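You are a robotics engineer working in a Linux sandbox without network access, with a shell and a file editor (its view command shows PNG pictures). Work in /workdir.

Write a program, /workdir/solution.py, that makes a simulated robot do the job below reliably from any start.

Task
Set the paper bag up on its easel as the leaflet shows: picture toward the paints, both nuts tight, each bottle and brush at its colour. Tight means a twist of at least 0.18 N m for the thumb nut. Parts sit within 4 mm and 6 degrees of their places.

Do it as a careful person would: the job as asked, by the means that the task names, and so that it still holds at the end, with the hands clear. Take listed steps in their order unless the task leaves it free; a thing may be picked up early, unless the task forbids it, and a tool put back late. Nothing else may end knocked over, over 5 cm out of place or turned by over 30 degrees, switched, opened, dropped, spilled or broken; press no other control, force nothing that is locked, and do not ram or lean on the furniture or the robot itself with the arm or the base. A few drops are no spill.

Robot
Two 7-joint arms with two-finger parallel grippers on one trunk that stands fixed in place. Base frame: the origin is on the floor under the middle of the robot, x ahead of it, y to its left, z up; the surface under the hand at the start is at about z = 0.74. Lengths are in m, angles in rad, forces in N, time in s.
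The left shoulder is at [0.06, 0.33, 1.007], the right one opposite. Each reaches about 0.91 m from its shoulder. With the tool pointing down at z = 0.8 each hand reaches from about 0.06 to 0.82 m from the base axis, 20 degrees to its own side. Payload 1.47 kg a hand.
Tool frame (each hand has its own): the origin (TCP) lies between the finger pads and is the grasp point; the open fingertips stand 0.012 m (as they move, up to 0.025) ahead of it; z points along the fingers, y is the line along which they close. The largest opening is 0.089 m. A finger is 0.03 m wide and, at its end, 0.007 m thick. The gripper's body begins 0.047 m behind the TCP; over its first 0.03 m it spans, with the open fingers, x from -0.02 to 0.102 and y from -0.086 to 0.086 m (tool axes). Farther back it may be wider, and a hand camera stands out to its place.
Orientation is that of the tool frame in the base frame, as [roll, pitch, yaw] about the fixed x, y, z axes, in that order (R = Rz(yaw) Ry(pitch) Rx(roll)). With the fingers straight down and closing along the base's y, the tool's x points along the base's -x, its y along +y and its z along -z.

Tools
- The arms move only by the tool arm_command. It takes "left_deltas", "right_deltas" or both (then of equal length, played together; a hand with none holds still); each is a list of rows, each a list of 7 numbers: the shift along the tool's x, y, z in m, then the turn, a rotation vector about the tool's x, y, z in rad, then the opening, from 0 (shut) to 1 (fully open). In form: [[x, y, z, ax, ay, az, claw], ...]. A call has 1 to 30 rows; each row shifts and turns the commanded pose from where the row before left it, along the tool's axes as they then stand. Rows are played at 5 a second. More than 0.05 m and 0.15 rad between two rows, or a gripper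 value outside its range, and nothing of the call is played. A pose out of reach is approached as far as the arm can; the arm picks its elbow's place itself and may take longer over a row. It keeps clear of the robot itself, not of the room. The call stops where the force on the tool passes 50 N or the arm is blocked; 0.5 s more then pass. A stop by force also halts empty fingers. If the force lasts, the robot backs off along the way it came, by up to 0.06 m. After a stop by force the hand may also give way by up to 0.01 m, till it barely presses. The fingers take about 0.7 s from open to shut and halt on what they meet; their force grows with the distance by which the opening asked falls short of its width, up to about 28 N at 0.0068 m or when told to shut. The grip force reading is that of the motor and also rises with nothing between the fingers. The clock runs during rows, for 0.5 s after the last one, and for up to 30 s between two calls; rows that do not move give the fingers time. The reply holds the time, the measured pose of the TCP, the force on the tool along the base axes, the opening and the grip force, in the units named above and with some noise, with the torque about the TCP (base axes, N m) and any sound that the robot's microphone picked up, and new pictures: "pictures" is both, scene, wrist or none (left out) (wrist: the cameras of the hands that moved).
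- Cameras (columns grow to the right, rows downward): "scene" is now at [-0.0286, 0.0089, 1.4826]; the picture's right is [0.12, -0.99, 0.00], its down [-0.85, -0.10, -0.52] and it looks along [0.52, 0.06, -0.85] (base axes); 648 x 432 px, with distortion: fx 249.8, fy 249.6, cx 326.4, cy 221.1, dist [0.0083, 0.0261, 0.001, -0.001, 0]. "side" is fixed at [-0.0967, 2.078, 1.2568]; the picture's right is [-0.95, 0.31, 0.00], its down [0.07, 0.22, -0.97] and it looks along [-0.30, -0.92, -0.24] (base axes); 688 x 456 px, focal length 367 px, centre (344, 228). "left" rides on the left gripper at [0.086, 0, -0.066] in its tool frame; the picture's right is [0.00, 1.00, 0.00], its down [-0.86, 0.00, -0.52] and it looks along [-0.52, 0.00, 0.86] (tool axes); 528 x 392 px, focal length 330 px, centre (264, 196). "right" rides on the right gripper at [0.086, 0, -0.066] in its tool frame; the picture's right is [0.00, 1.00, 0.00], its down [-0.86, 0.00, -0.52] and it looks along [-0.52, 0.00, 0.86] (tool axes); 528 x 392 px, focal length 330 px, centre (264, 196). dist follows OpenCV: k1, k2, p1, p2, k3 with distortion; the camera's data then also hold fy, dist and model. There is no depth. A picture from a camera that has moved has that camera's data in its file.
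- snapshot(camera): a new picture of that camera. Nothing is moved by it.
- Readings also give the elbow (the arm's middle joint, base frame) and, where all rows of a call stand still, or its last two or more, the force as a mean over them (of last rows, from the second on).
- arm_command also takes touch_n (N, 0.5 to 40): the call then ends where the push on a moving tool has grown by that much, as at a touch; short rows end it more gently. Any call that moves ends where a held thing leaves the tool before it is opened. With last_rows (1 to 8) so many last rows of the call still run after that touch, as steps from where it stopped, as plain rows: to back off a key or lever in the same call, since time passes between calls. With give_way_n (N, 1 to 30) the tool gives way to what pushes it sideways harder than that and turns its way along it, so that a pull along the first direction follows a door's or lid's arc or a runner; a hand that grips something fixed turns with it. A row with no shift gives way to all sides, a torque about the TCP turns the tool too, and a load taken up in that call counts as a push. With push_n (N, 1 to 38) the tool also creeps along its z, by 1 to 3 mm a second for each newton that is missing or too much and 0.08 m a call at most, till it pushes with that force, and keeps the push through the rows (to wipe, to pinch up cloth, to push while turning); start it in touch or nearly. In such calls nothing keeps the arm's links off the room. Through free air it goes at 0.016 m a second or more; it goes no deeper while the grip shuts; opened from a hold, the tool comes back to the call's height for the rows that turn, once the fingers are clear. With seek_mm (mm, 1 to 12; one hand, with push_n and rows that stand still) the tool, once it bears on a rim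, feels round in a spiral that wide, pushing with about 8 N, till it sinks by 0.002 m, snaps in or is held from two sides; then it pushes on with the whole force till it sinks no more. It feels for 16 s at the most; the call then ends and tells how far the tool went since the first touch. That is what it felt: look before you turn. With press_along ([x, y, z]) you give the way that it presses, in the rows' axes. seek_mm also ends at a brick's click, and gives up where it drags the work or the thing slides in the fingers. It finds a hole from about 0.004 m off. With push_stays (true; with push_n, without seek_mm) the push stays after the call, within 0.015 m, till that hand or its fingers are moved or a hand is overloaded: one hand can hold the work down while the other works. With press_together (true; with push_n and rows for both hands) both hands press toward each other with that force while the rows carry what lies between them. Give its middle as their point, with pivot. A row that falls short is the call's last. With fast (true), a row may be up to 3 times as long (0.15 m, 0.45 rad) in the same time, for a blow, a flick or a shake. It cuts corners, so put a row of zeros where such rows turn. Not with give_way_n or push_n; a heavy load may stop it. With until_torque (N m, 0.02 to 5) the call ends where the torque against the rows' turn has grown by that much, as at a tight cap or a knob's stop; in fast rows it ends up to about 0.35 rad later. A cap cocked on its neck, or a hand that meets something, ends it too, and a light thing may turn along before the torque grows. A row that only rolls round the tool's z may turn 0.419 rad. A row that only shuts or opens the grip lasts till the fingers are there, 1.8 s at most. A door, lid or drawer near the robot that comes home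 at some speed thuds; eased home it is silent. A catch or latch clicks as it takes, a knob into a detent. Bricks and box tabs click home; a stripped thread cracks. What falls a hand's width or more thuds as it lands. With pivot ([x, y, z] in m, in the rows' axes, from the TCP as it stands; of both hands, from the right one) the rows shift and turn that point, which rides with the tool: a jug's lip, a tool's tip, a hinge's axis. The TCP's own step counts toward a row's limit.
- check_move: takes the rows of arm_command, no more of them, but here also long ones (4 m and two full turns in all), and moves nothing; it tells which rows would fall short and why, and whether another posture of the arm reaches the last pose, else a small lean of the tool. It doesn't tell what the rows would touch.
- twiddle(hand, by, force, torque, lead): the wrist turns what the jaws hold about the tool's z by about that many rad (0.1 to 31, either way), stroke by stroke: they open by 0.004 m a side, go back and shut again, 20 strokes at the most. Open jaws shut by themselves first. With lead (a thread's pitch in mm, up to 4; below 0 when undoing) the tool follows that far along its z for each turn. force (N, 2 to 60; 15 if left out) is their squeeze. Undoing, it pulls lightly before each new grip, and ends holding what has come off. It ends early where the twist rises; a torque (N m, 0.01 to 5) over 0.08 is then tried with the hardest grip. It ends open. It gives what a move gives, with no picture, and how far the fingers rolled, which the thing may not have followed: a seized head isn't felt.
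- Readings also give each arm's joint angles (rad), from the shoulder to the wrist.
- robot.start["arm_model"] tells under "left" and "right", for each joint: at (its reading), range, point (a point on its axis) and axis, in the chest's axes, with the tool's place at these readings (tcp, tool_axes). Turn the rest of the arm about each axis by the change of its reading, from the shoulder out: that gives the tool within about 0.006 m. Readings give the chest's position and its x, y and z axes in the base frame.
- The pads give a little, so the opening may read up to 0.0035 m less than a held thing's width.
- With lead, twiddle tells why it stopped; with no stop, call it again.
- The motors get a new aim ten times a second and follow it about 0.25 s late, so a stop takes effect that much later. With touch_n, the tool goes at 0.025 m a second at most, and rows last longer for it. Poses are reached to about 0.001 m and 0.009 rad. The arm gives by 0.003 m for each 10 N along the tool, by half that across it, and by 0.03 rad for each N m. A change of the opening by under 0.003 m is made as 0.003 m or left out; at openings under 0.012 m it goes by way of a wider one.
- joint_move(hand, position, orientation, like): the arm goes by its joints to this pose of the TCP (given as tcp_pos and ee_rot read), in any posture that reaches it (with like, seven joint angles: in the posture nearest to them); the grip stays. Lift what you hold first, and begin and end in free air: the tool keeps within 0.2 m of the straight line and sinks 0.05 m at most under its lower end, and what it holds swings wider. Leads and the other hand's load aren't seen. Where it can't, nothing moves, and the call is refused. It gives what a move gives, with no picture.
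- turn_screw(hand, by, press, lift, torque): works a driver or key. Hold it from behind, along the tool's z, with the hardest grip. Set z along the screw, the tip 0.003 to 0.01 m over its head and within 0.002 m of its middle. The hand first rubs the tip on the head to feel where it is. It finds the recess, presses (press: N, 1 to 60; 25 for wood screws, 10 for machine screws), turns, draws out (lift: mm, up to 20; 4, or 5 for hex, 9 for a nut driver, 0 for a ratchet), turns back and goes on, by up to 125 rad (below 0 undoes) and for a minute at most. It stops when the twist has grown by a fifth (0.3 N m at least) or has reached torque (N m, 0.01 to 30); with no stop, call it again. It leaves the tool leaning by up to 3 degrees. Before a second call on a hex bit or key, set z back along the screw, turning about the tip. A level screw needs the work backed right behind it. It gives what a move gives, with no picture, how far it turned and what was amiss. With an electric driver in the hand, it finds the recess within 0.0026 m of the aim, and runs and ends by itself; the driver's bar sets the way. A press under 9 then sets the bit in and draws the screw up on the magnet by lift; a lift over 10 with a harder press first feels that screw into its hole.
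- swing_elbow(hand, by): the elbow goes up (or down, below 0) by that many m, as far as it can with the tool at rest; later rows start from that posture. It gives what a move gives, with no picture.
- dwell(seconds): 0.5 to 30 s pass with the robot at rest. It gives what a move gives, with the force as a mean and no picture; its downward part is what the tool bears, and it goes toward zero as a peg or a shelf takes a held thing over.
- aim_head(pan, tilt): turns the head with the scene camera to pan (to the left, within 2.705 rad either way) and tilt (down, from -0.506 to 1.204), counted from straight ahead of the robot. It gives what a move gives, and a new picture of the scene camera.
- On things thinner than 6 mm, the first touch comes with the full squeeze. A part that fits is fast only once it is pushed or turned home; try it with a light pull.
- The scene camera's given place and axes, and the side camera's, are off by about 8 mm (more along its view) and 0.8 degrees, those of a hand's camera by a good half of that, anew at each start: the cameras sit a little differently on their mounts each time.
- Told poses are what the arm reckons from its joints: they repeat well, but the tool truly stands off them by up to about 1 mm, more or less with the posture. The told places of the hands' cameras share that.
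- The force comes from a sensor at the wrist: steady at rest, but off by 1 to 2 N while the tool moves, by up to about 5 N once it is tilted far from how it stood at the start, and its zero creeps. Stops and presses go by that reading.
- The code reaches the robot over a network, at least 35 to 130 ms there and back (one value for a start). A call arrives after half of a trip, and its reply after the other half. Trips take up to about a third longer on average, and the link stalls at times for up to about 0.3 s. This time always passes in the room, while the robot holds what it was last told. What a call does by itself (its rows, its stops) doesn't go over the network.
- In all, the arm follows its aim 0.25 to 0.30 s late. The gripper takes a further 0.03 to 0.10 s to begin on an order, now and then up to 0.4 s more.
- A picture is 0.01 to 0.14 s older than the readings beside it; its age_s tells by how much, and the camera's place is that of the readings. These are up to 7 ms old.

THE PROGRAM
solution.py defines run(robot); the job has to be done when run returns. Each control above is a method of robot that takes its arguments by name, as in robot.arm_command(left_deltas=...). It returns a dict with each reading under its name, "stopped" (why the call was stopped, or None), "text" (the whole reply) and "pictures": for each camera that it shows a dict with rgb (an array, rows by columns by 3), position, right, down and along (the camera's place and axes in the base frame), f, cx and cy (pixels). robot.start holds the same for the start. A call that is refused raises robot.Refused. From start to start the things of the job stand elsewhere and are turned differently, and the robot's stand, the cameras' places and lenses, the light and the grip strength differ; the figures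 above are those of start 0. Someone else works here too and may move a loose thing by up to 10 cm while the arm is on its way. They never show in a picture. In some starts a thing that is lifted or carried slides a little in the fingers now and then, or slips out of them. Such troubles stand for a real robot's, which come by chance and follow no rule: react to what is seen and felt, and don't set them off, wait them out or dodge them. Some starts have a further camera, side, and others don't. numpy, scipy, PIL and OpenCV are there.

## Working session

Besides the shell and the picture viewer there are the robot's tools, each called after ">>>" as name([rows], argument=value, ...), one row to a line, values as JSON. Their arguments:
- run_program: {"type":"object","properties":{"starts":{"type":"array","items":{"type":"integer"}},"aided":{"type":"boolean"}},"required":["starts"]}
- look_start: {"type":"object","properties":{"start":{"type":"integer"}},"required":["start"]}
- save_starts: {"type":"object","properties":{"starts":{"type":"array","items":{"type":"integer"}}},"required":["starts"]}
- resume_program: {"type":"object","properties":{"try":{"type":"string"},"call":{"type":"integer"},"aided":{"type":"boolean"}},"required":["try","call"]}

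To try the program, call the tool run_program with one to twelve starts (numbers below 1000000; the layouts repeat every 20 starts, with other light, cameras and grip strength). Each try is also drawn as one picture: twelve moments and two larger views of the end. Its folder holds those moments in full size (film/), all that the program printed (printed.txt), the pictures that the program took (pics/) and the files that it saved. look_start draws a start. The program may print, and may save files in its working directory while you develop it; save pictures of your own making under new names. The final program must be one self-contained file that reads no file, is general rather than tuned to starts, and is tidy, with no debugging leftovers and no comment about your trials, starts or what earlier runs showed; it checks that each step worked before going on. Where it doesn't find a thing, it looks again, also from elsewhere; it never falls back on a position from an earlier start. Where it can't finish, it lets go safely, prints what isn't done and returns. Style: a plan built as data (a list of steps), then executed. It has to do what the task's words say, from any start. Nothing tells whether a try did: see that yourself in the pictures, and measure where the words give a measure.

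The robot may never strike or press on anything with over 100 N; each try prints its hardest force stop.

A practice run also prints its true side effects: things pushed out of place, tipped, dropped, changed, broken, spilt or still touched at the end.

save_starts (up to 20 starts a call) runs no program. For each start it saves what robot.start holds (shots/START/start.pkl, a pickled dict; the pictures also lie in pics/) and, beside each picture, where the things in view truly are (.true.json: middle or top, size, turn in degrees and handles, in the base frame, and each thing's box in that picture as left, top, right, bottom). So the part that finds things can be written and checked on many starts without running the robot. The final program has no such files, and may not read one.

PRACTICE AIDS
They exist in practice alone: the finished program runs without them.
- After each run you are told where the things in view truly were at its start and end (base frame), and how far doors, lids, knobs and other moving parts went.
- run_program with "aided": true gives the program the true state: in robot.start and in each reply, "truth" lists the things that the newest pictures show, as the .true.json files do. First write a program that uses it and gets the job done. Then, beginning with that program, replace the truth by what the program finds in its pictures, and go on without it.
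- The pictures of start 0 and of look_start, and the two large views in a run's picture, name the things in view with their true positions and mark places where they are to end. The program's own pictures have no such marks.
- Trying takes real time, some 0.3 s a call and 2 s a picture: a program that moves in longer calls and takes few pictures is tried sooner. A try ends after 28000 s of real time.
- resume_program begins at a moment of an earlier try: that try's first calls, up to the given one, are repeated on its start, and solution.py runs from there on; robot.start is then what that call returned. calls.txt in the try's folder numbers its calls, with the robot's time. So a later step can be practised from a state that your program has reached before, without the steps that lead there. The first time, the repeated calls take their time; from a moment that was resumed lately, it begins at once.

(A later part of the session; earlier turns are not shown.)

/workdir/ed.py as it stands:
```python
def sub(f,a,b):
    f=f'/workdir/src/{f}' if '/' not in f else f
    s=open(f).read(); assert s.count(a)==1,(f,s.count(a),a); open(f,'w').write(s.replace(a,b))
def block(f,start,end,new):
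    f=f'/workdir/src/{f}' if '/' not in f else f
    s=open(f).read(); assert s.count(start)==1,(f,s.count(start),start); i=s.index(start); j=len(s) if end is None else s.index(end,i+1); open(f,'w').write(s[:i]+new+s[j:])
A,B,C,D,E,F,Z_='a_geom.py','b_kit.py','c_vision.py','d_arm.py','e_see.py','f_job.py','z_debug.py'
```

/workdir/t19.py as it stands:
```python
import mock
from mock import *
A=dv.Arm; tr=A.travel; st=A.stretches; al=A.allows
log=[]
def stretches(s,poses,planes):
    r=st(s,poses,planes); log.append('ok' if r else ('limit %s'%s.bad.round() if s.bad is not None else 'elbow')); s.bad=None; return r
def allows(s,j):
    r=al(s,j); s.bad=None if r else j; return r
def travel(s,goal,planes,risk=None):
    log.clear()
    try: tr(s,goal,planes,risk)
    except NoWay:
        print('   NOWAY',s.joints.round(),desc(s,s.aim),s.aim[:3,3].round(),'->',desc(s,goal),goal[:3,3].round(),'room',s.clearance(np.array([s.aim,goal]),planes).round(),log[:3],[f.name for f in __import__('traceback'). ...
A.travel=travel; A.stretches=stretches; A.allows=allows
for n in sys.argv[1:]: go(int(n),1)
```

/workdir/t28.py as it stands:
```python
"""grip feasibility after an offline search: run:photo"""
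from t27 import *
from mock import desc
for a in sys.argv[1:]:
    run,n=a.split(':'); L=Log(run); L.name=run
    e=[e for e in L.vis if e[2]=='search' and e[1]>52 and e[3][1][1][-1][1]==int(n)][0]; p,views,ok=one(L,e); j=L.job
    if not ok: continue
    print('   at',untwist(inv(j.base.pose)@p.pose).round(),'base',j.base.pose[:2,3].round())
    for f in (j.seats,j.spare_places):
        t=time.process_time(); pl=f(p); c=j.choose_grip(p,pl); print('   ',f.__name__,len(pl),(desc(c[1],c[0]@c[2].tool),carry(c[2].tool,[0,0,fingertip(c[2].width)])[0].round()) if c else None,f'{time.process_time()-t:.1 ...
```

```bash
cd /workdir && cat src/f_job.py src/z_debug.py
```

```text
# ------------------------------------------------------------ doing the job

NUT_PITCH, NUT_TORQUE = 1.0, 0.28
FEEL = sorted(((i + j % 2 / 2, j * 0.87) for i in range(-3, 4) for j in range(-3, 4)), key=norm)[:13]


class Job(Scene):
    """The steps that the plan is made of."""

    def posts(self, part):
        """The uprights that guide this part to its place."""
        if part.kind not in (bag(), bar(), nut()):
            return []
        return [self.parts[f'{side} upright'] for side, sign in (('left', 1), ('right', -1)) if sign * part.place[1, 3] >= 0]

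    def seat(self, part):
        """Where the part belongs on the easel as that now stands."""
        pose = self.base.pose @ part.place
        tops = np.array([carry(post.pose, (0, 0, POST_HEIGHT + 10))[0] for post in self.posts(part)])
        if len(tops):
            across = tops[0] - tops[-1] if len(tops) == 2 else pose[:3, 1]
            pose = shift(*tops.mean(0)[:2], pose[2, 3]) @ turn(Z, np.degrees(np.arctan2(-across[0], across[1])))
        return pose

    def seats(self, part):
        return [SimpleNamespace(pose=lambda yaw=yaw: self.seat(part) @ turn(Z, yaw), depth=part.depth, clear=part.clear,
                                final=True, cost=0) for yaw in part.kind.yaws]

    def spare_places(self, part):
        """Where the part can be put down to be taken anew: in a free rack, or in the open on the board."""
        def place(pose, depth, cost):
            return SimpleNamespace(pose=lambda: pose, depth=depth, clear=depth + 15, final=False, cost=cost)

        others = [thing for thing in self.things(part) if thing is not self.board]
        racks = [self.board.pose @ rack for rack in part.racks if part.kind is bag() or not part.jammed]
        places = [place(rack @ turn(Z, yaw), RACK_TOP - RACK_FLOOR, 0) for rack, yaw in product(racks, (0, 180))
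                  if all(norm((other.pose - rack)[:3, 3]) > 20 for other in others)]
        spots = np.array([self.board.pose @ shift(x, y) for x in (-130, -105) for y in range(-280, 281, 70)])
        rims, planes = part.shape.rims[::3], planes_of(others)
        for yaw, rest in product(ALL_ROUND, part.kind.spares):
            poses = spots @ turn(Z, yaw) @ rest @ shift(*-part.shape.middle)
            points = carry(poses, rims)
            points[..., 2] += self.board.pose[2, 3] - points[..., 2].min(1, keepdims=True)
            room = np.minimum(clearance(points, np.zeros(len(rims)), planes), carry(inv(self.board.pose), points)[..., 0].min(1) + 200)
            room *= norm(untwist(inv(part.pose) @ poses), axis=1) > 50
            best = np.argmax(room.clip(0, 35) - norm(spots[:, :2, 3] - self.base.pose[:2, 3], axis=1) / 100)
            if room[best] > 8:
                places.append(place(self.resting(part, poses[best][None])[0], 0, 2 * (rest[2, 2] < 1) + 10 * (part.kind is bag())))
        return places

    def lift_for(self, part):
        """How far the part has to go straight up to be free."""
        if norm(part.pose[:2, 3] - (self.base.pose @ part.place)[:2, 3]) < 8:
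            return max(part.clear + (self.base.pose @ part.place)[2, 3] - part.pose[2, 3], 15) + part.slide
        return 30 + part.slide

    @staticmethod
    def standoff(part, hold):
        """How far behind its grip the hand has to be for the fingers to be off the part."""
        return float(np.clip(38 - carry(hold, part.shape.corners)[:, 2].min(), 55, 85))

    def room_cost(self, part, tools, openings):
        """A cost for how close the hand comes to other things; infinite where it would touch them."""
        floor = planes_of([self.table, self.board])
        others = planes_of([thing for thing in [*self.things(part), *self.keep_out] if thing is not self.board])
        least = np.min([hand_clearance(tools, opening, others) for opening in openings], 0)
        low = np.min([hand_clearance(tools, opening, floor) for opening in openings], 0)
        return np.where((least > 1.5) & (low > 1.2), 6 / np.maximum(least, 1), np.inf)

    def placing_strain(self, arm, part, holds, place):
        """The cost of bringing the part to a place with each of these holds (its poses in the tool's frame)."""
        tools = place.pose() @ inv(holds)
        cost = np.maximum(arm.strain(tools), arm.strain(raised(tools, place.clear + part.slide)))
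        foot = carry(inv(LENS) @ holds, (0, 0, 0))[:, 0]
        sidelong = angle_between(foot, rotate(inv(LENS) @ holds, -Z))
        return cost + place.cost + 1.5 * ((abs(foot[:, 1]) > 0.53 * foot[:, 2]) | (sidelong < 9))

    def placing_room(self, part, hold, width, place):
        tool = place.pose() @ inv(hold)
        way = [raised(tool, height) for height in np.linspace(0, place.clear, 4)]
        away = min((self.room_cost(part, between(tool, back, 20, 9), [width + 7]).max()
                    for back in self.retreats(part, tool, hold)))
        return max(self.room_cost(part, np.array(way), [width]).max(), self.room_cost(part, tool[None], [width + 7])[0], away)

    def retreats(self, part, tool, hold):
        back = self.standoff(part, hold)
        return [tool @ shift(z=-back), raised(tool, back)]

    def approach(self, arm, part, grip, tool):
        """The cost of the best way in to a grip, and the pose that it starts from, in the grip's frame."""
        opening = grip.width + 2 * grip.play
        best, there = (np.inf, None), self.room_cost(part, tool[None], [opening, grip.width])[0]
        for extra, back in enumerate(self.retreats(part, tool, inv(grip.tool)) if there < np.inf else []):
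            way = between(tool, back, 15, 9)
            if hand_clearance(inv(tool @ inv(grip.tool)) @ way, opening, part.shape.planes).min() > 1:
                cost = max(there, self.room_cost(part, way, [opening]).max()) + arm.strain(back) / 4 + extra
                best = min(best, (cost, inv(tool) @ back), key=lambda each: each[0])
        return best

    def choose_grip(self, part, places):
        """The part's pose, the arm, the grip and the way in that best serve to take it to one of the places."""
        grips = [grip for grip in part.kind.grips if part.pose[2, 2] < 0.8 or not grip.lying]
        holds = inv([grip.tool for grip in grips])
        starts = [part.pose]
        if part.kind.flips and part.pose[2, 2] < 0.4:
            starts.append(part.pose @ shift(*part.shape.middle) @ turn(Y, 180) @ shift(*-part.shape.middle))
        options = []
        for start, arm in product(starts, self.arms):
            tools = start @ inv(holds)
            rolls = arm.posture(tools).roll
            taking = np.maximum(arm.strain(tools), arm.strain(raised(tools, self.lift_for(part))))
            taking += [grip.cost for grip in grips] + abs(rolls - arm.roll) / 400 + 0.15 * arm.parked
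            for tried in (tool for by, tool in part.failed_grips if by is arm):
                taking += 4 * ramp(norm(untwist(inv(tried) @ tools), axis=1), 70, 20)
            low = hand_clearance(tools, 30, planes_of([self.table, self.board]), step=9)
            some = np.flatnonzero((taking < 25) & (low > -5) & (angle_between(tools[:, :3, 2], -Z) < 72))
            for place in places if len(some) else []:
                costs = taking[some] + self.placing_strain(arm, part, holds[some], place)
                costs += abs(rolls[some] - arm.posture(place.pose() @ inv(holds[some])).roll) / 400
                options += [(cost, k, start, arm, place, tools[k]) for cost, k in zip(costs, some) if cost < 25]
        ways_in, feasible = {}, []
        for cost, k, start, arm, place, tool in sorted(options, key=lambda option: option[0]):
            if feasible and cost + 0.3 > min(feasible)[0] or len(feasible) > 40:
                break
            key = k, id(start), arm
            ways_in[key] = ways_in.get(key) or self.approach(arm, part, grips[k], tool)
            cost += ways_in[key][0]
            if cost < np.inf:
                cost += self.placing_room(part, holds[k], grips[k].width, place)
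            if cost < np.inf:
                feasible.append((cost, len(feasible), start, arm, grips[k], ways_in[key][1]))
        return min(feasible, default=())[2:]

    def choose_place(self, arm, part, places):
        """The best of the places for the part as it is held now."""
        costs = [self.placing_strain(arm, part, part.local[None], place)[0]
                 + abs(arm.posture(place.pose() @ inv(part.local)).roll - arm.roll) / 400 for place in places]
        costs = [cost if cost == np.inf else cost + self.placing_room(part, part.local, arm.opening + 1, place)
                 for cost, place in zip(costs, places)]
        return places[np.argmin(costs)] if min(costs, default=np.inf) < np.inf else None

    def pick(self, part, pose, arm, grip, back):
        """Takes the part from this pose, after a last look at it."""
        part.put(pose)
        self.park(self.other(arm))
        arm.jaws = grip.width + 2 * grip.play
        planned = part.pose @ grip.tool
        part.failed_grips.append((arm, planned))
        self.move(arm, planned @ back)
        view = self.photo(arm)
        if not self.resight(part, view):
            part.lose()
            part.mistaken.append(part.last_seen)
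            raise Trouble(f'the {part.name} is not where it was')
        tool, lift = view.told @ arm.mount.local @ inv(view.camera) @ part.pose @ grip.tool, self.lift_for(part)
        if norm(untwist(inv(planned) @ tool)) > 6:
            part.failed_grips.pop()
            raise Trouble(f'the {part.name} has shifted')
        way = unit(back[:3, 3])
        arm.glide(tool @ back, 5)
        if arm.glide(tool @ shift(*6 * way), 5, touch_n=5) or arm.glide(tool, 1.5, touch_n=3):
            short = norm(arm.pose[:3, 3] - tool[:3, 3])
            arm.glide(arm.pose @ (shift(*2 * way) if short < 3 else back), 10)
            if short >= 3:
                raise Trouble(f'the fingers met something on the way to the {part.name}')
        off = untwist(inv(arm.pose) @ tool)
        arm.grip(0)
        if not -4 < arm.opening - grip.width < 2.5:
            arm.grip(grip.width + 2 * grip.play)
            arm.glide(arm.pose @ back)
            raise Trouble(f'the fingers missed the {part.name}')
        arm.held, arm.grasp = part, arm.opening
        part.parent, part.seated, part.failed_grips, part.mistaken = arm, False, [], []
        part.local = part.hold = twist(off * [1, 0, 1, 0, 1, 0]) @ inv(grip.tool)
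        arm.rise(lift, 8)

    def steer(self, arm, pose, pace, **until):
        """Moves the held part straight to this pose."""
        return arm.glide(pose @ inv(arm.held.local), pace, arm.held.local[:3, 3], **until)

    def watch(self, arm, place):
        """Brings the other hand to where it sees the held part's lower end from the side."""
        part, helper = arm.held, self.other(arm)
        target = raised(place.pose(), place.depth + 12)[:3, 3]
        between_fingers = part.kind is nut()
        side = unit(np.cross(arm.pose[:3, 1], Z) if between_fingers else arm.pose[:3, 1] * [1, 1, 0])
        side *= np.sign(side @ (target - helper.shoulder) + 300 * side[0])
        seated = Body(hand(round(arm.opening) + 7).shape, place.pose() @ inv(part.local))
        with suppress(NoWay):
            self.look(helper, target, 210, side - (0.45 if between_fingers else 0.7) * Z, past=self.things(part),
                      planes=np.concatenate([self.obstacles(helper), seated.planes]))

    def measure_held(self, arm):
        """Measures how the part sits in the fingers and to the easel.  Returns how far its lower end was off."""
        part = arm.held
        down = rotate(inv(arm.pose), -Z)
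        frame = arm.pose @ shift(z=10) @ turn(Y, np.degrees(np.arctan2(down[0], down[2])))
        views = [self.photo(each) for each in self.arms if not each.parked]
        before, part.local = part.local, part.hold
        self.gauge(part, views, frame, (1, 0.7, 1, 0.3, 0.6, 0.3), (3, 0.4, 9, 0.2, 3.5, 0.2))
        if norm((part.local - part.hold)[:3, 3]) > 2.5:
            part.hold = part.local
        return norm((part.local - before)[:3, 3])

    def line_up(self, arm, place):
        """Brings the held part over its place, with the other hand watching."""
        part = arm.held
        for _ in range(4):
            self.move(arm, raised(place.pose(), place.clear + part.slide) @ inv(part.local))
            if place.depth and self.other(arm).parked:
                self.watch(arm, place)
            if self.measure_held(arm) < 4:
                return
            if self.choose_place(arm, part, [place]) is None:
                raise Trouble(f'the {part.name} has slid too far in the fingers')

    def lower_into(self, arm, place):
        """Brings the held part to its place, feels it in, and lets go."""
        part, mouth = arm.held, place.depth
        self.line_up(arm, place)

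        def height():
            return part.pose[2, 3] - place.pose()[2, 3]

        def hover(above, aside, pace):
            if self.steer(arm, shift(*aside, above) @ place.pose(), pace, touch_n=3):
                arm.rise(5, 3)

        def sink():
            for level, pace, force in ((mouth - 4, 1.2, 3), (3, 4, 5), (-4, 1.2, 3)):
                if height() > level + 0.5 and arm.rise(level - height(), pace, touch_n=force):
                    return

        hover(place.clear, (0, 0), 4)
        misses = 0
        for attempt in range(len(FEEL)):
            hover(mouth + 5, FEEL[misses], 3)
            if attempt % 2 == 0 and self.measure_held(arm) > 1.5:
                misses = 0
                hover(mouth + 5, FEEL[misses], 2)
            hover(mouth + 2.5, FEEL[misses], 1.5)
            sink()
            for _ in range(3):
                if not 2.5 < height() < mouth - 3:
                    break
                push = 0.5 * unit(arm.force * [1, 1, 0])
                arm.rise(2, 2)
                self.measure_held(arm)
                arm.play([shift(*push) @ arm.aim])
                sink()
            if 0 < mouth < 10 and height() < 2.5:
                self.measure_held(arm)
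            if height() < max(2.5, 0.4 * mouth):
                return self.let_go(arm, place.final)
            arm.rise(max(mouth - height(), 0) + 4, 4)
            misses += 1
        arm.rise(place.clear + part.slide - height(), 10)
        part.jammed = True
        raise Trouble(f'the {part.name} does not go in')

    def let_go(self, arm, on_easel):
        """Opens the fingers and draws the hand off the part."""
        part, hold = arm.held, arm.held.local
        arm.rise(0.8, 2)
        arm.held = None
        part.put(part.pose, self.base if on_easel else None)
        arm.grip(arm.opening + 9)
        self.back_off(arm, self.retreats(part, arm.aim, hold))

    def sits_at(self, part, pose):
        """Whether the part, as it is known, is at this pose."""
        turned = min(abs(heading(inv(pose @ turn(Z, yaw)) @ part.pose)) for yaw in part.kind.yaws)
        return (norm(part.middle - carry(pose, part.shape.middle)[0]) < 3.2 and angle_between(part.pose[:3, 2], Z) < 4.5
< truncated lines 274-338 >
...n(raised(tools[first], 22)) / 4 + 12 / steps
                            + abs(pitch) / 10 + 0.3 * arm.parked)
                    options.append((cost, arm, tools[first], 15 * steps))
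        cost, arm, start, sweep = min(options, key=lambda option: option[0])
        if cost == np.inf:
            raise Trouble(f'the {part.name} cannot be turned')
        return arm, start, sweep

    def tighten(self, name):
        """Screws a nut down stroke by stroke, until the wrist feels the twist that is asked for."""
        part = self.parts[name]
        if part.tight:
            return
        self.install(name)
        arm, start, sweep = self.choose_stroke(part)
        self.park(self.other(arm))
        arm.jaws = 42
        self.move(arm, raised(start, 22))
        view = self.photo(arm)
        self.gauge(part, [view], shift(*part.middle), (0.6, 0.6, 1, 0.3, 0.3, 0.3))
        told = view.told @ arm.mount.local @ inv(view.camera)
        axis = carry(told, part.middle)[0] * [1, 1, 0]
        start = shift(*axis - self.seat(part)[:3, 3] * [1, 1, 0]) @ start

        def stroke(angles):
            return [shift(*axis - NUT_PITCH * angle / 360 * Z) @ turn(Z, -angle) @ shift(*-axis) @ start for angle in angles]

        arm.glide(start, 3, touch_n=4)
        turned, firm = 0, False
        try:
            while not part.tight:
                if turned > 360 * (NUT_RISE / NUT_PITCH + 3):
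                    raise Trouble(f'the {name} does not get tight')
                arm.play(stroke([0]))
                arm.grip(0)
                if not 22 < arm.opening < 30:
                    raise Trouble(f'the fingers missed the {name}')
                before = arm.pose
                angles = np.arange(1.5, 45.1, 1.5) if firm else np.arange(7.5, sweep + 1, 7.5)
                stopped = arm.play(stroke(angles), until_torque=NUT_TORQUE if firm else 0.16)
                went = -heading(arm.pose @ inv(before)) % 360 if stopped else angles[-1]
                went = 0 if went > angles[-1] + 20 else went
                turned += went
                part.tight, firm = firm and stopped, stopped
                arm.jaws = 37
                if not part.tight:
                    arm.play([arm.aim] * 2 + stroke([*np.linspace(went, 0, int(went / 20) + 2)[1:], 0, 0]), fast=True)
                    arm.forget_drift(0.9)
        finally:
            arm.grip(40)
            self.back_off(arm, [raised(arm.aim, 40), arm.aim @ shift(z=-40)])
        down = raised(self.seat(part), -NUT_RISE)
        part.put(down, self.base)
        if not self.confirm(arm, part, down):
            part.tight = False
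            raise Trouble(f'the {name} is not down on the bar')

    def inspect(self):
        """Looks the easel over from the front.  A bottle or brush that does not show has to be looked for anew."""
        self.park(self.left)
        target = carry(self.base.pose, (0, 0, 120))[0]
        views = [self.look(self.right, target, 330, rotate(self.base.pose, X + aside * Y - 0.7 * Z)) for aside in (0.5, -0.1)]
        for part in self.parts.values():
            pose = raised(self.base.pose @ part.place, -NUT_RISE * part.tight)
            if part.seated and not self.shows_at(part, pose, views):
                print(f'The {part.name} does not show at its place.')
                if part.place[0, 3] == WELL_X:
                    part.lose()

    def recover(self):
        """After a trouble: gets both hands free of whatever they touch."""
        for arm in self.arms:
            if arm.dropped:
                arm.dropped = False
                arm.grip(50)
                self.back_off(arm, [raised(arm.aim, 70), arm.aim @ shift(z=-70)])
            if not arm.parked and self.board.local is not None:
                self.get_clear(arm)

    def empty_hands(self, but=None):
        """Puts down what is still held: at a spare place, or else right where it is."""
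        for arm in self.arms:
            part = arm.held
            if part and part is not but:
                place = self.choose_place(arm, part, self.spare_places(part))
                with suppress(Trouble):
                    if place:
                        self.lower_into(arm, place)
                if arm.held:
                    arm.rise(self.board.pose[2, 3] - 15 - carry(part.pose, part.shape.corners)[:, 2].min(), 4, touch_n=4)
                    self.let_go(arm, False)
                part.lose()

    def finish(self):
        """Takes both hands clear, with nothing in them."""
        self.empty_hands()
        for arm in self.arms:
            self.park(arm)


# ------------------------------------------------------------------ the plan

def step(title, action, *arguments, after=None):
    return SimpleNamespace(title=title, action=action, arguments=arguments, after=after)


SURVEY = [
    step('find the easel', Job.find_easel),
    step('survey the left side', Job.survey, 'left', after='find the easel'),
    step('survey the right side', Job.survey, 'right', after='survey the left side'),
    step('find the parts', Job.take_stock, after='survey the right side'),
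]
LEAFLET = [
    step('stand the right upright', Job.install, 'right upright', after='find the parts'),
    step('stand the left upright', Job.install, 'left upright', after='stand the right upright'),
    step('slide the bag in', Job.install, 'bag', after='stand the left upright'),
    step('lay the bar on', Job.install, 'bar', after='slide the bag in'),
    step('screw on the left nut', Job.tighten, 'left nut', after='lay the bar on'),
    step('screw on the right nut', Job.tighten, 'right nut', after='lay the bar on'),
    step('stand the red bottle', Job.install, 'red bottle', after='find the parts'),
    step('stand the green bottle', Job.install, 'green bottle', after='find the parts'),
    step('stand the black brush', Job.install, 'black brush', after='find the parts'),
    step('stand the blue brush', Job.install, 'blue brush', after='find the parts'),
]
# The leaflet's steps are gone through a second time; those that are done return at once.
PLAN = [*SURVEY, *LEAFLET, step('look the easel over', Job.inspect, after='find the parts'), *LEAFLET,
        step('take the hands clear', Job.finish)]
ATTEMPTS = 5


def run(robot):
    job, done = Job(robot), {None}
    for each in PLAN:
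        done.discard(each.title)
        for _ in range(ATTEMPTS if each.after in done else 0):
            try:
                job.recover()
                each.action(job, *each.arguments)
            except (Trouble, robot.Refused) as trouble:
                print(f'Trying to {each.title}: {trouble}')
            else:
                done.add(each.title)
                break
    undone = dict.fromkeys(each.title for each in PLAN if each.title not in done)
    print('Not done: ' + ', '.join(undone) + '.' if undone else 'The easel is set up.')


# ---- development add-on
import pickle as _pickle, time as _time, traceback as _tb, os as _os
np.set_printoptions(suppress=True, linewidth=200, precision=2)
_L = SimpleNamespace(n=0, events=[], t=0.0, calls=0, truth=None, job=None, depth=0)
def _say(*a):
    with open('dbg.txt', 'a') as f: print(f'[{_L.t:6.1f} #{_L.calls}]', ' ' * _L.depth, *a, file=f)
class _Robot:
    def __init__(s, r): s.r, s.start, s.Refused = r, r.start, r.Refused
    def __getattr__(s, name):
        def call(**k):
            _L.calls += 1
            rep = getattr(s.r, name)(**k)
            _L.t = float(rep.get('time', _L.t) or _L.t); _L.last = rep
            if rep.get('truth'): _L.truth = rep['truth']
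            _L.events.append(('call', _L.calls, name, k, {a: b for a, b in rep.items() if a != 'pictures'}))
            if name == 'check_move' and 'fall short' in rep['text']: _say('check_move:', rep['text'][:300].replace('\n', ' '))
            if rep.get('stopped'):
                side = 'left' if 'left_deltas' in k else 'right'
                if 'changed by as much' not in rep['stopped']: _say('   stop:', rep['stopped'][:120], np.array(rep[side + '_wrist_force']), np.array(rep[side + '_ft_torque']))
            for line in rep['text'].split('\n') if name != 'check_move' else []:
                if not line.startswith(('time', 'left_', 'right_', 'chest', 'head pan', 'stops so far', 'stopped in', 'left joints allow', 'right joints allow', 'picture')) and name not in ('snapshot', 'swing_elbow'): _say('   TEXT', line[:200])
            return rep
        return call
def _name(job, x):
    if x is None: return None
    for k in ('left', 'right', 'base', 'board'):
        if getattr(job, k) is x: return k
    return x.name
def _state(job):
    return dict(parts={k: (p.local, _name(job, p.parent), p.seated, p.tight, p.hold, p.last_seen) for k, p in job.parts.items()}, base=job.base.local, board=job.board.local,
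                arms={a.side: dict(pose=a.pose, opening=a.opening, elbow=a.elbow, mount=a.mount.local, held=_name(job, a.held), parked=a.parked, roll=a.roll, aim=a.aim, jaws=a.jaws, sag=a.sag) for a in job.arms},
                surveyed=len(job.keep_out) == len(KEEP_OUT))
def _arg(job, a):
    if isinstance(a, View): return ('view', a.n, a.local)
    if isinstance(a, (Part, Arm)): return ('thing', _name(job, a))
    if isinstance(a, list): return ('list', [_arg(job, b) for b in a])
    if isinstance(a, SimpleNamespace): return ('other', None)
    return ('plain', a)
def _true(part):
    words = {'upright': 'upright', 'bag': 'gift bag', 'bar': 'slotted', 'nut': 'thumb nut', 'red bottle': 'red craft', 'green bottle': 'pine craft', 'black brush': 'black mop', 'blue brush': 'blue mop'}
    key = [w for k, w in words.items() if k in part.name][0] if part.name != 'bar' else 'slotted'
    c = [t for t in _L.truth or [] if key in t['name']]
    if not c or part.local is None: return ''
    t = min(c, key=lambda t: norm(np.array(t['centre']) * 1000 - part.middle))
    return f"err {(part.middle - np.array(t['centre']) * 1000).round(1)} true tilt {t.get('tilt')} yaw {t.get('yaw')}"
def _where(job, part):
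    if part.local is None: return 'not found'
    return f'{untwist(inv(job.base.pose) @ part.pose).round(1)} {_true(part)}'
def _desc(arm, T):
    at = arm.posture(T); return f"{arm.side} tilt {angle_between(T[:3, 2], -Z):.0f} cam {T[:3, 0].round(1)} slack {at.slack:.0f} roll {at.roll:.0f} bend {at.bend:.0f}"
def _wrap(name, before=None, after=None, log=False):
    f = getattr(Job, name)
    def g(job, *a, **k):
        if log: _L.events.append(('vision', _L.calls, name, [_arg(job, x) for x in a], _state(job)))
        if before: _say(name, before(job, *a))
        t = _time.process_time(); _L.depth += 1
        try: r = f(job, *a, **k)
        except Trouble as e: _say('!!', name, e); raise
        finally: _L.depth -= 1
        if after: _say(name, '->', after(job, r, *a), f'cpu {_time.process_time() - t:.1f}')
        return r
    g.__name__ = name; setattr(Job, name, g)
_photo = Scene.photo
def photo(job, arm=None):
    v = _photo(job, arm); _L.n += 1; v.n = _L.n
    pic = dict(list(_L.last['pictures'].values())[0]); pic['rgb'] = cv2.imencode('.png', pic['rgb'])[1]
    _L.events.append(('photo', _L.calls, v.n, arm and arm.side, pic, _state(job), _L.truth))
    return v
Scene.photo = photo
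_wrap('find_easel', after=lambda j, r: untwist(j.base.pose))
_wrap('survey', after=lambda j, r, side: f"base {untwist(j.base.pose)} mount {untwist(getattr(j, side).mount.local)}")
_wrap('take_stock', after=lambda j, r: untwist(inv(j.base.pose) @ j.board.pose))
_wrap('search', after=lambda j, r, p, v: f'{p.name} {[x.n for x in v] if len(v) < 5 else ""} {_where(j, p)}', log=True)
_wrap('find', before=lambda j, p, *a: p.name)
_wrap('resight', after=lambda j, r, p, v: f'{r} {p.name} [{v.n}] {_where(j, p)}', log=True)
_wrap('gauge', after=lambda j, r, p, v, *a: f'{r} {p.name} {[x.n for x in v]} {_where(j, p)} share {agreement(p, v, j.things())[0]:.2f}', log=True)
_wrap('pick', before=lambda j, p, pose, arm, grip, back: f'{p.name} {_desc(arm, pose @ grip.tool)} at {carry(grip.tool, [0, 0, fingertip(grip.width)])[0].round()}',
      after=lambda j, r, p, pose, arm, *a: f'opening {arm.opening:.1f}')
_wrap('lower_into', before=lambda j, arm, place: f'{arm.held.name} {_desc(arm, place.pose() @ inv(arm.held.local))} final {place.final} at {untwist(inv(j.base.pose) @ place.pose())}')
_wrap('measure_held', after=lambda j, r, arm: f'moved {r:.2f}')
_wrap('steer', after=lambda j, r, arm, pose, pace: f'{r} to {untwist(inv(j.seat(arm.held)) @ pose)[:3]} at {untwist(inv(j.seat(arm.held)) @ arm.held.pose)[:3]} F {arm.force}')
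_rise = Arm.rise
def rise(arm, h, pace, **k):
    r = _rise(arm, h, pace, **k)
    if k and arm.held: _say('sink ->', r, untwist(inv(_L.job.seat(arm.held)) @ arm.held.pose)[:3], arm.force)
    return r
Arm.rise = rise
_init = Scene.__init__
def init(j, r): _init(j, r); _L.job = j
Scene.__init__ = init
_wrap('watch', after=lambda j, r, arm, place: _desc(j.other(arm), j.other(arm).pose))
_wrap('confirm', after=lambda j, r, arm, p, pose: f'{r} {p.name}')
_wrap('choose_stroke', after=lambda j, r, p: f'{_desc(r[0], r[1])} sweep {r[2]}')
_wrap('choose_grip', after=lambda j, r, p, places: f'{bool(r)} {p.name} final {places and places[0].final}')
_wrap('tighten', before=lambda j, n: n)
_wrap('inspect', before=lambda j: '')
_wrap('finish', before=lambda j: '')
for _s in PLAN: _s.action = getattr(Job, _s.action.__name__)
DROPS = {}
_play, _luck = Arm.play, np.random.default_rng()
def play(arm, poses, **until):
    part = arm.held
    if _L.t > TIME_CAP: raise RuntimeError('time cap')
    if part and arm.jaws == 0 and not until and DROPS.get(part.name):
        k = DROPS[part.name][0]
        if k < min(len(poses), 28) or len(poses) > 28:
            k = min(k, 27); DROPS[part.name].pop(0); some = np.array(poses[:k + 2]); rows = arm.rows(some)
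            for row in rows[k:]: row[6] = min(1, (arm.opening + 8) / 89)
            arm.read(arm.robot.arm_command(**{arm.side + '_deltas': rows})); arm.aim = some[-1]
            _say('DROP', part.name, k, untwist(inv(_L.job.base.pose) @ part.pose)); print('DROP', part.name)
            arm.held, arm.dropped = None, True; part.lose(); raise Trouble('dropped')
        DROPS[part.name][0] -= len(poses)
    return _play(arm, poses, **until)
Arm.play = play
TIME_CAP = 1500
def drop_some(*groups):
    for group in groups: DROPS.setdefault(_luck.choice(group), []).append(int(_luck.integers(4, 22)))
def only(*words):
    PLAN[:] = SURVEY + [step(s.title, s.action, *s.arguments, after='find the parts') for s in LEAFLET if any(w in s.title for w in words)] + PLAN[-1:]
_run = run
def run(robot):
    try: _run(_Robot(robot))
    except Exception: _tb.print_exc(); print(_tb.format_exc())
    finally:
        _pickle.dump(dict(start={k: v for k, v in robot.start.items() if k != 'pictures'}, events=_L.events), open('log.pkl', 'wb'))
        _say('end; cpu', round(_time.process_time()))
```

```bash
cd /workdir && sed -n 270,342p src/f_job.py; echo ------; sed -n 264,290p src/c_vision.py; echo -----; sed -n 1,12p src/d_arm.py
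```

```text
    def sits_at(self, part, pose):
        """Whether the part, as it is known, is at this pose."""
        turned = min(abs(heading(inv(pose @ turn(Z, yaw)) @ part.pose)) for yaw in part.kind.yaws)
        return (norm(part.middle - carry(pose, part.shape.middle)[0]) < 3.2 and angle_between(part.pose[:3, 2], Z) < 4.5
                and (part.kind.round or turned < 4.5))

    def shows_at(self, part, pose, views):
        """Whether the pictures show the part at this pose on the easel."""
        part.put(min((pose @ turn(Z, yaw) for yaw in part.kind.yaws), key=lambda each: abs(heading(inv(each) @ part.pose))), self.base)
        shown = self.gauge(part, views, part.pose, (0.6, 0.6, 0.6, 0.4, 0.4, 1.2), (1.5, 1.5, 7, 1.5, 1.5, 2))
        return shown and self.sits_at(part, pose)

    def confirm(self, arm, part, pose):
        """Checks by sight that the part sits at this pose: from where the hands are, or else from the front."""
        if self.shows_at(part, pose, [self.photo(each) for each in self.arms if not each.parked]):
            return True
        self.park(self.other(arm))
        target, views = carry(pose, part.shape.middle)[0], []
        for aside in (0.6, -0.6):
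            with suppress(NoWay):
                views.append(self.look(arm, target, 240, rotate(self.base.pose, X + aside * Y - 0.8 * Z), past=self.things(part)))
        return bool(views) and self.shows_at(part, pose, views)

    def install(self, name):
        """Brings a part to its place, by way of a spare place if it cannot be held suitably at once."""
        part = self.parts[name]
        if not part.seated:
            self.empty_hands(but=part)
        for _ in range(4):
            if part.local is None:
                self.find(part)
            if part.parent is None and self.sits_at(part, self.seat(part)):
                part.put(part.pose, self.base)
                part.seated = True
            if part.seated:
                return
            if not isinstance(part.parent, Arm):
                first, second = (self.seats(part), self.spare_places(part))[::1 if len(part.failed_grips) < 3 else -1]
                choice = self.choose_grip(part, first) or self.choose_grip(part, second)
                if not choice:
                    part.lose()
                    raise Trouble(f'the {name} cannot be gripped where it is')
                self.pick(part, *choice)
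            arm = part.parent
            place = not part.jammed and self.choose_place(arm, part, self.seats(part))
            place = place or self.choose_place(arm, part, self.spare_places(part))
            if not place:
                raise Trouble(f'the {name} cannot be set down as it is held')
            self.lower_into(arm, place)
            part.seated = place.final and self.confirm(arm, part, self.seat(part))
            if not part.seated:
                part.lose()
        if not part.seated:
            raise Trouble(f'the {name} is not in its place')

    def choose_stroke(self, part):
        """The arm and the row of poses with which the nut is best turned clockwise."""
        foot = self.seat(part)[:3, 3] - NUT_RISE * Z
        options = []
        for arm, pitch in product(self.arms, (0, 10, -10, 18, -18, 26, -26)):
            slant, aside = np.radians(abs(pitch)), -pitch / 4.5
            depth = (4.5 - (15 - abs(aside)) * np.sin(slant)) / np.cos(slant)
            grip = turn(Y, -pitch) @ DOWN @ shift(aside, 0, depth - fingertip(27))
            tools = np.array([shift(*foot + 7 * Z) @ turn(Z, -yaw) @ grip for yaw in range(0, 720, 15)])
            costs = arm.strain(tools) + self.room_cost(part, tools, [27, 37])
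            smooth = abs(np.diff(arm.posture(tools).roll)) < 60
            for first, steps in product(range(24), (12, 8, 6, 4)):
                if smooth[first:first + steps].all():
                    cost = (costs[first:first + steps + 1].max() + arm.strain(raised(tools[first], 22)) / 4 + 12 / steps
                            + abs(pitch) / 10 + 0.3 * arm.parked)
                    options.append((cost, arm, tools[first], 15 * steps))
        cost, arm, start, sweep = min(options, key=lambda option: option[0])
        if cost == np.inf:
------
        for thing, slot in slots.items():
            local, frame = starts.get(thing, (EYE, EYE))
            thing.local = local @ frame @ twist(state[slot]) @ inv(frame)
    return {thing: covariance[slot, slot] for thing, slot in slots.items()}


def spot_base(view):
    """Where the base's pattern of holes and marks best fits the picture, and how well."""
    scale, size = 3, 380
    pattern = np.full((56, 100, 3), (150, 115, 75), np.float32)
    for outline, colour in [(BASE_OUTLINE, (225, 190, 135)), *BASE_HOLES, *BASE_MARKS]:
        corners = (outline[:, ::-1] / scale + (49.5, 27.5)) * 16
        cv2.fillConvexPoly(pattern, corners.round().astype(np.int32), colour, shift=4)
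    pattern = cv2.GaussianBlur(pattern, (0, 0), 0.8)
    grid = (np.mgrid[:size, :size].reshape(2, -1).T - size / 2) * scale
    best = -1, None
    for yaw in range(-88, 90, 4):
        plan = shift(550, 0, TABLE_HEIGHT + BOARD_THICKNESS) @ turn(Z, yaw)
        pixels = view.project(carry(plan, np.c_[grid, np.full(len(grid), BASE_TOP)])).astype(np.float32)
        above = cv2.remap(view.rgb, pixels.reshape(size, size, 2), None, cv2.INTER_LINEAR).astype(np.float32)
        fits = cv2.matchTemplate(above, pattern, cv2.TM_CCOEFF_NORMED)
        cell = np.unravel_index(np.nan_to_num(fits).argmax(), fits.shape)
        if fits[cell] > best[0]:
            best = fits[cell], plan @ shift(*(np.add(cell, (27.5, 49.5)) - size / 2) * scale)
    return best


-----
# ------------------------------------------------------------------ the arms

UPPER_ARM, FOREARM, WRIST_OFFSET, HAND_LENGTH, ELBOW_SIZE = 297.7, 351.2, 76, 247, 110


def between(start, goal, pace, sweep, laps=0):
    """Poses on the straight way to goal, at most pace mm and sweep degrees apart; laps adds whole rolls."""
    change = inv(start) @ goal
    swing = unit(np.cross(Z, change[:3, 2])) * angle_between(Z, change[:3, 2])
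    roll = heading(twist([0, 0, 0, *-swing]) @ change) + 360 * laps
    count = int(max(norm(change[:3, 3]) / pace, np.hypot(norm(swing), roll) / sweep)) + 1
    shares = np.arange(1, count + 1)[:, None] / count
```

```bash
cd /workdir/dev && cat ed.py lg.py t8.py t19.py t27.py t28.py; cat dv.py | head -80; ls ../runs | tail -40
```

```text
010_start16
010_start17
010_start18
010_start3
010_start4
010_start5
010_start7
010_start8
011_start0
011_start1
011_start10
011_start16
011_start17
011_start18
011_start3
011_start7
011_start8
012_start0
012_start12
012_start18
012_start3
012_start7
013_start12
014_start12
015_start100
015_start101
015_start103
015_start107
015_start112
015_start116
015_start117
015_start118
016_start120
016_start121
016_start122
016_start124
016_start125
016_start126
016_start129
016_start131cat: ed.py: No such file or directory
cat: lg.py: No such file or directory
cat: t8.py: No such file or directory
cat: t19.py: No such file or directory
cat: t27.py: No such file or directory
cat: t28.py: No such file or directory
cat: dv.py: No such file or directory
```

```bash
cd /workdir && ls . dev | head -120; for f in ed.py lg.py t8.py t19.py t27.py t28.py; do echo "=== $f"; cat $f; done
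```

```text
.:
build.sh
dev
dims.py
dump.py
dv.py
ed.py
lg.py
mock.py
mont.py
pics
pk.py
runs
shots
solution.py
src
start0
t1.py
t10.py
t11.py
t12.py
t13.py
t14.py
t15.py
t16.py
t17.py
t18.py
t19.py
t2.py
t20.py
t21.py
t22.py
t23.py
t24.py
t25.py
t26.py
t27.py
t28.py
t29.py
t3.py
t30.py
t4.py
t5.py
t6.py
t7.py
t8.py
t9.py
v

dev:
e1.py
e2.py
e3.py
e4.py
e5.py
e6.py
e7.py
e8.py
lib0.py
lib1.py
src_012
src_014
src_015
src_016pre
x_ctrl.py
x_joint.py
=== ed.py
def sub(f,a,b):
    f=f'/workdir/src/{f}' if '/' not in f else f
    s=open(f).read(); assert s.count(a)==1,(f,s.count(a),a); open(f,'w').write(s.replace(a,b))
def block(f,start,end,new):
    f=f'/workdir/src/{f}' if '/' not in f else f
    s=open(f).read(); assert s.count(start)==1,(f,s.count(start),start); i=s.index(start); j=len(s) if end is None else s.index(end,i+1); open(f,'w').write(s[:i]+new+s[j:])
A,B,C,D,E,F,Z_='a_geom.py','b_kit.py','c_vision.py','d_arm.py','e_see.py','f_job.py','z_debug.py'
=== lg.py
"""offline access to a run's log"""
from dv import *
class Log:
    def __init__(s,run):
        d=pickle.load(open(glob.glob(f'/workdir/runs/{run}/**/log.pkl',recursive=True)[0],'rb')); s.start=d['start']; s.ev=d['events']
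        s.photos={e[2]:e for e in s.ev if e[0]=='photo'}; s.vis=[e for e in s.ev if e[0]=='vision']; s.calls={e[1]:e for e in s.ev if e[0]=='call'}
        s.Refused=Exception; s.job=Job(s); s.cache={}
    def thing(s,n): return None if n is None else s.job.parts.get(n) or getattr(s.job,n)
    def restore(s,st):
        j=s.job; j.base.local=st['base']; j.board.local=st['board']
        for k,(loc,par,se,ti,*more) in st['parts'].items(): p=j.parts[k]; p.local,p.parent,p.seated,p.tight=loc,s.thing(par),se,ti; p.hold,p.last_seen=more or (loc,None)
        for k,a in st['arms'].items():
            arm=getattr(j,k); arm.pose,arm.opening,arm.elbow,arm.parked,arm.roll,arm.aim,arm.jaws=[a[x] for x in('pose','opening','elbow','parked','roll','aim','jaws')]; arm.mount.local=a['mount']; arm.held=s.thing(a['held'])
        j.keep_out=[Body(sh,EYE,j.board) for sh in ([] if st['surveyed'] else [UNSURVEYED])+KEEP_OUT]
        return j
    def view(s,n):
        if n not in s.cache:
            _,_,_,side,pic,st,truth=s.photos[n]; pic=dict(pic); pic['rgb']=cv2.imdecode(pic['rgb'],1); blinds=[]
            for k,a in st['arms'].items():
                arm=Arm(s,k); arm.pose,arm.opening,arm.elbow=a['pose'],a['opening'],a['elbow']; blinds+=arm.bodies()[:1 if k==side else 2]
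            s.cache[n]=View(pic,getattr(s.job,side).mount if side else s.job.head_mount,blinds); s.cache[n].n=n; s.cache[n].truth=truth; s.cache[n].side=side
        return s.cache[n]
    def arg(s,a):
        if a[0]=='view': v=s.view(a[1]); v.local=a[2]; return v
        if a[0]=='thing': return s.thing(a[1])
        if a[0]=='list': return [s.arg(b) for b in a[1]]
        return a[1]
    def at(s,e):
        s.restore(e[4]); return [s.arg(a) for a in e[3]]
    def show(s,n):
        s.restore(s.photos[n][5]); return overlay(s.view(n),s.job.things() if s.job.base.local is not None else [])
=== t8.py
"""offline take_stock on logged surveys"""
from lg import *
def truthof(L):
    th={}
    for e in L.photos.values():
        for t in e[6] or []: th[(t['name'],tuple(t['centre']))]=t
    return list(th.values())
W={'upright':'upright','bag':'gift bag','bar':'slotted','nut':'thumb nut','red bottle':'red craft','green bottle':'pine craft','black brush':'black mop','blue brush':'blue mop'}
def err(p,truth):
    if p.local is None: return f'{p.name} MISSING'
    key=[w for k,w in W.items() if p.name.endswith(k)][0]; t=min([t for t in truth if key in t['name']],key=lambda t:norm(np.array(t['centre'])*1000-p.middle))
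    e=p.middle-np.array(t['centre'])*1000; dt=angle_between(p.pose[:3,2],Z)-min(t['tilt'],180-t['tilt'])
    return f"{p.name} {e.round(1)} tilt {t['tilt']}{dt:+.0f}" if norm(e)>1.6 or abs(dt)>2.5 else ''
def stock(run):
    L=Log(run); e=L.vis[0]; part,views=L.at(e); j=L.job; j.views={'all':views}; j.find=lambda *a:None; j.board.put(j.base.pose)
    t=time.process_time(); j.take_stock(); truth=truthof(L)
    print(run,f'{time.process_time()-t:.0f}s',untwist(inv(j.base.pose)@j.board.pose)[[0,1,5]],[x for x in (err(p,truth) for p in j.parts.values()) if x],flush=True); return L,j,views
if __name__=='__main__':
    for r in sys.argv[1:]: stock(r)
=== t19.py
import mock
from mock import *
A=dv.Arm; tr=A.travel; st=A.stretches; al=A.allows
log=[]
def stretches(s,poses,planes):
    r=st(s,poses,planes); log.append('ok' if r else ('limit %s'%s.bad.round() if s.bad is not None else 'elbow')); s.bad=None; return r
def allows(s,j):
    r=al(s,j); s.bad=None if r else j; return r
def travel(s,goal,planes,risk=None):
    log.clear()
    try: tr(s,goal,planes,risk)
    except NoWay:
        print('   NOWAY',s.joints.round(),desc(s,s.aim),s.aim[:3,3].round(),'->',desc(s,goal),goal[:3,3].round(),'room',s.clearance(np.array([s.aim,goal]),planes).round(),log[:3],[f.name for f in __import__('traceback').extract_stack()[3:-1]]); raise
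A.travel=travel; A.stretches=stretches; A.allows=allows
for n in sys.argv[1:]: go(int(n),1)
=== t27.py
"""offline search after drops: run:first-photo[,photos...]:part"""
from lg import *
from t8 import W
def truth_for(L,views,p):
    key=[w for k,w in W.items() if p.name.endswith(k)][0]; c={tuple(t['centre']):t for v in views for t in v.truth or [] if key in t['name']}
    known=[q.middle for q in L.job.parts.values() if q is not p and q.local is not None and q.shape is p.shape]
    c=[t for t in c.values() if all(norm(np.array(t['centre'])*1000-m)>8 for m in known)]
    return c[-1] if c else None
def one(L,e,verbose=False):
    p,views=L.at(e); j=L.job; p.mistaken=[]; t0=time.process_time(); t=truth_for(L,views,p)
    def er(pose): return f"{(carry(pose,p.shape.middle)[0]-np.array(t['centre'])*1000).round(1)} tilt {angle_between(pose[:3,2],Z):.0f}/{t['tilt']}" if t else 'no truth'
    if verbose:
        sh=j.shows
        def shows(part,pose,frame,spread,sights):
            r=sh(part,pose,frame,spread,sights); q=part.local; part.put(pose if q is None else q)
            print('     try',er(part.pose),'score %.0f'%match(p.shape,part.pose[None],sights,False)[0],'share %.2f %d'%agreement(part,[v for v,_ in sights],j.things()),len(sights),r); part.put(q); return r
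        j.shows=shows
    ok=j.search(p,views); j.__dict__.pop('shows',None)
    print(L.name,[v.n for v in views],p.name,er(p.pose) if ok else 'NOT FOUND'+(' (visible)' if t else ''),f'{time.process_time()-t0:.0f}s',flush=True)
    return p,views,ok
if __name__=='__main__':
    ims=[]
    for a in sys.argv[2:]:
        run,ns=a.split(':'); L=Log(run); L.name=run; seen=set()
        for e in L.vis:
            if e[2]=='search' and e[1]>52:
                last=e[3][1][1][-1][1]
                if last not in seen and (ns=='*' or str(last) in ns.split(',')):
                    seen.add(last); p,views,ok=one(L,e,int(sys.argv[1])); ims.append(cv2.resize(overlay(views[-1],L.job.things(),rot=False),None,fx=.5,fy=.5,interpolation=cv2.INTER_AREA))
    mont(ims,3,'v/s%s.png'%sys.argv[2][-1],labels=['']*len(ims))
=== t28.py
"""grip feasibility after an offline search: run:photo"""
from t27 import *
from mock import desc
for a in sys.argv[1:]:
    run,n=a.split(':'); L=Log(run); L.name=run
    e=[e for e in L.vis if e[2]=='search' and e[1]>52 and e[3][1][1][-1][1]==int(n)][0]; p,views,ok=one(L,e); j=L.job
    if not ok: continue
    print('   at',untwist(inv(j.base.pose)@p.pose).round(),'base',j.base.pose[:2,3].round())
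    for f in (j.seats,j.spare_places):
        t=time.process_time(); pl=f(p); c=j.choose_grip(p,pl); print('   ',f.__name__,len(pl),(desc(c[1],c[0]@c[2].tool),carry(c[2].tool,[0,0,fingertip(c[2].width)])[0].round()) if c else None,f'{time.process_time()-t:.1f}s')
```

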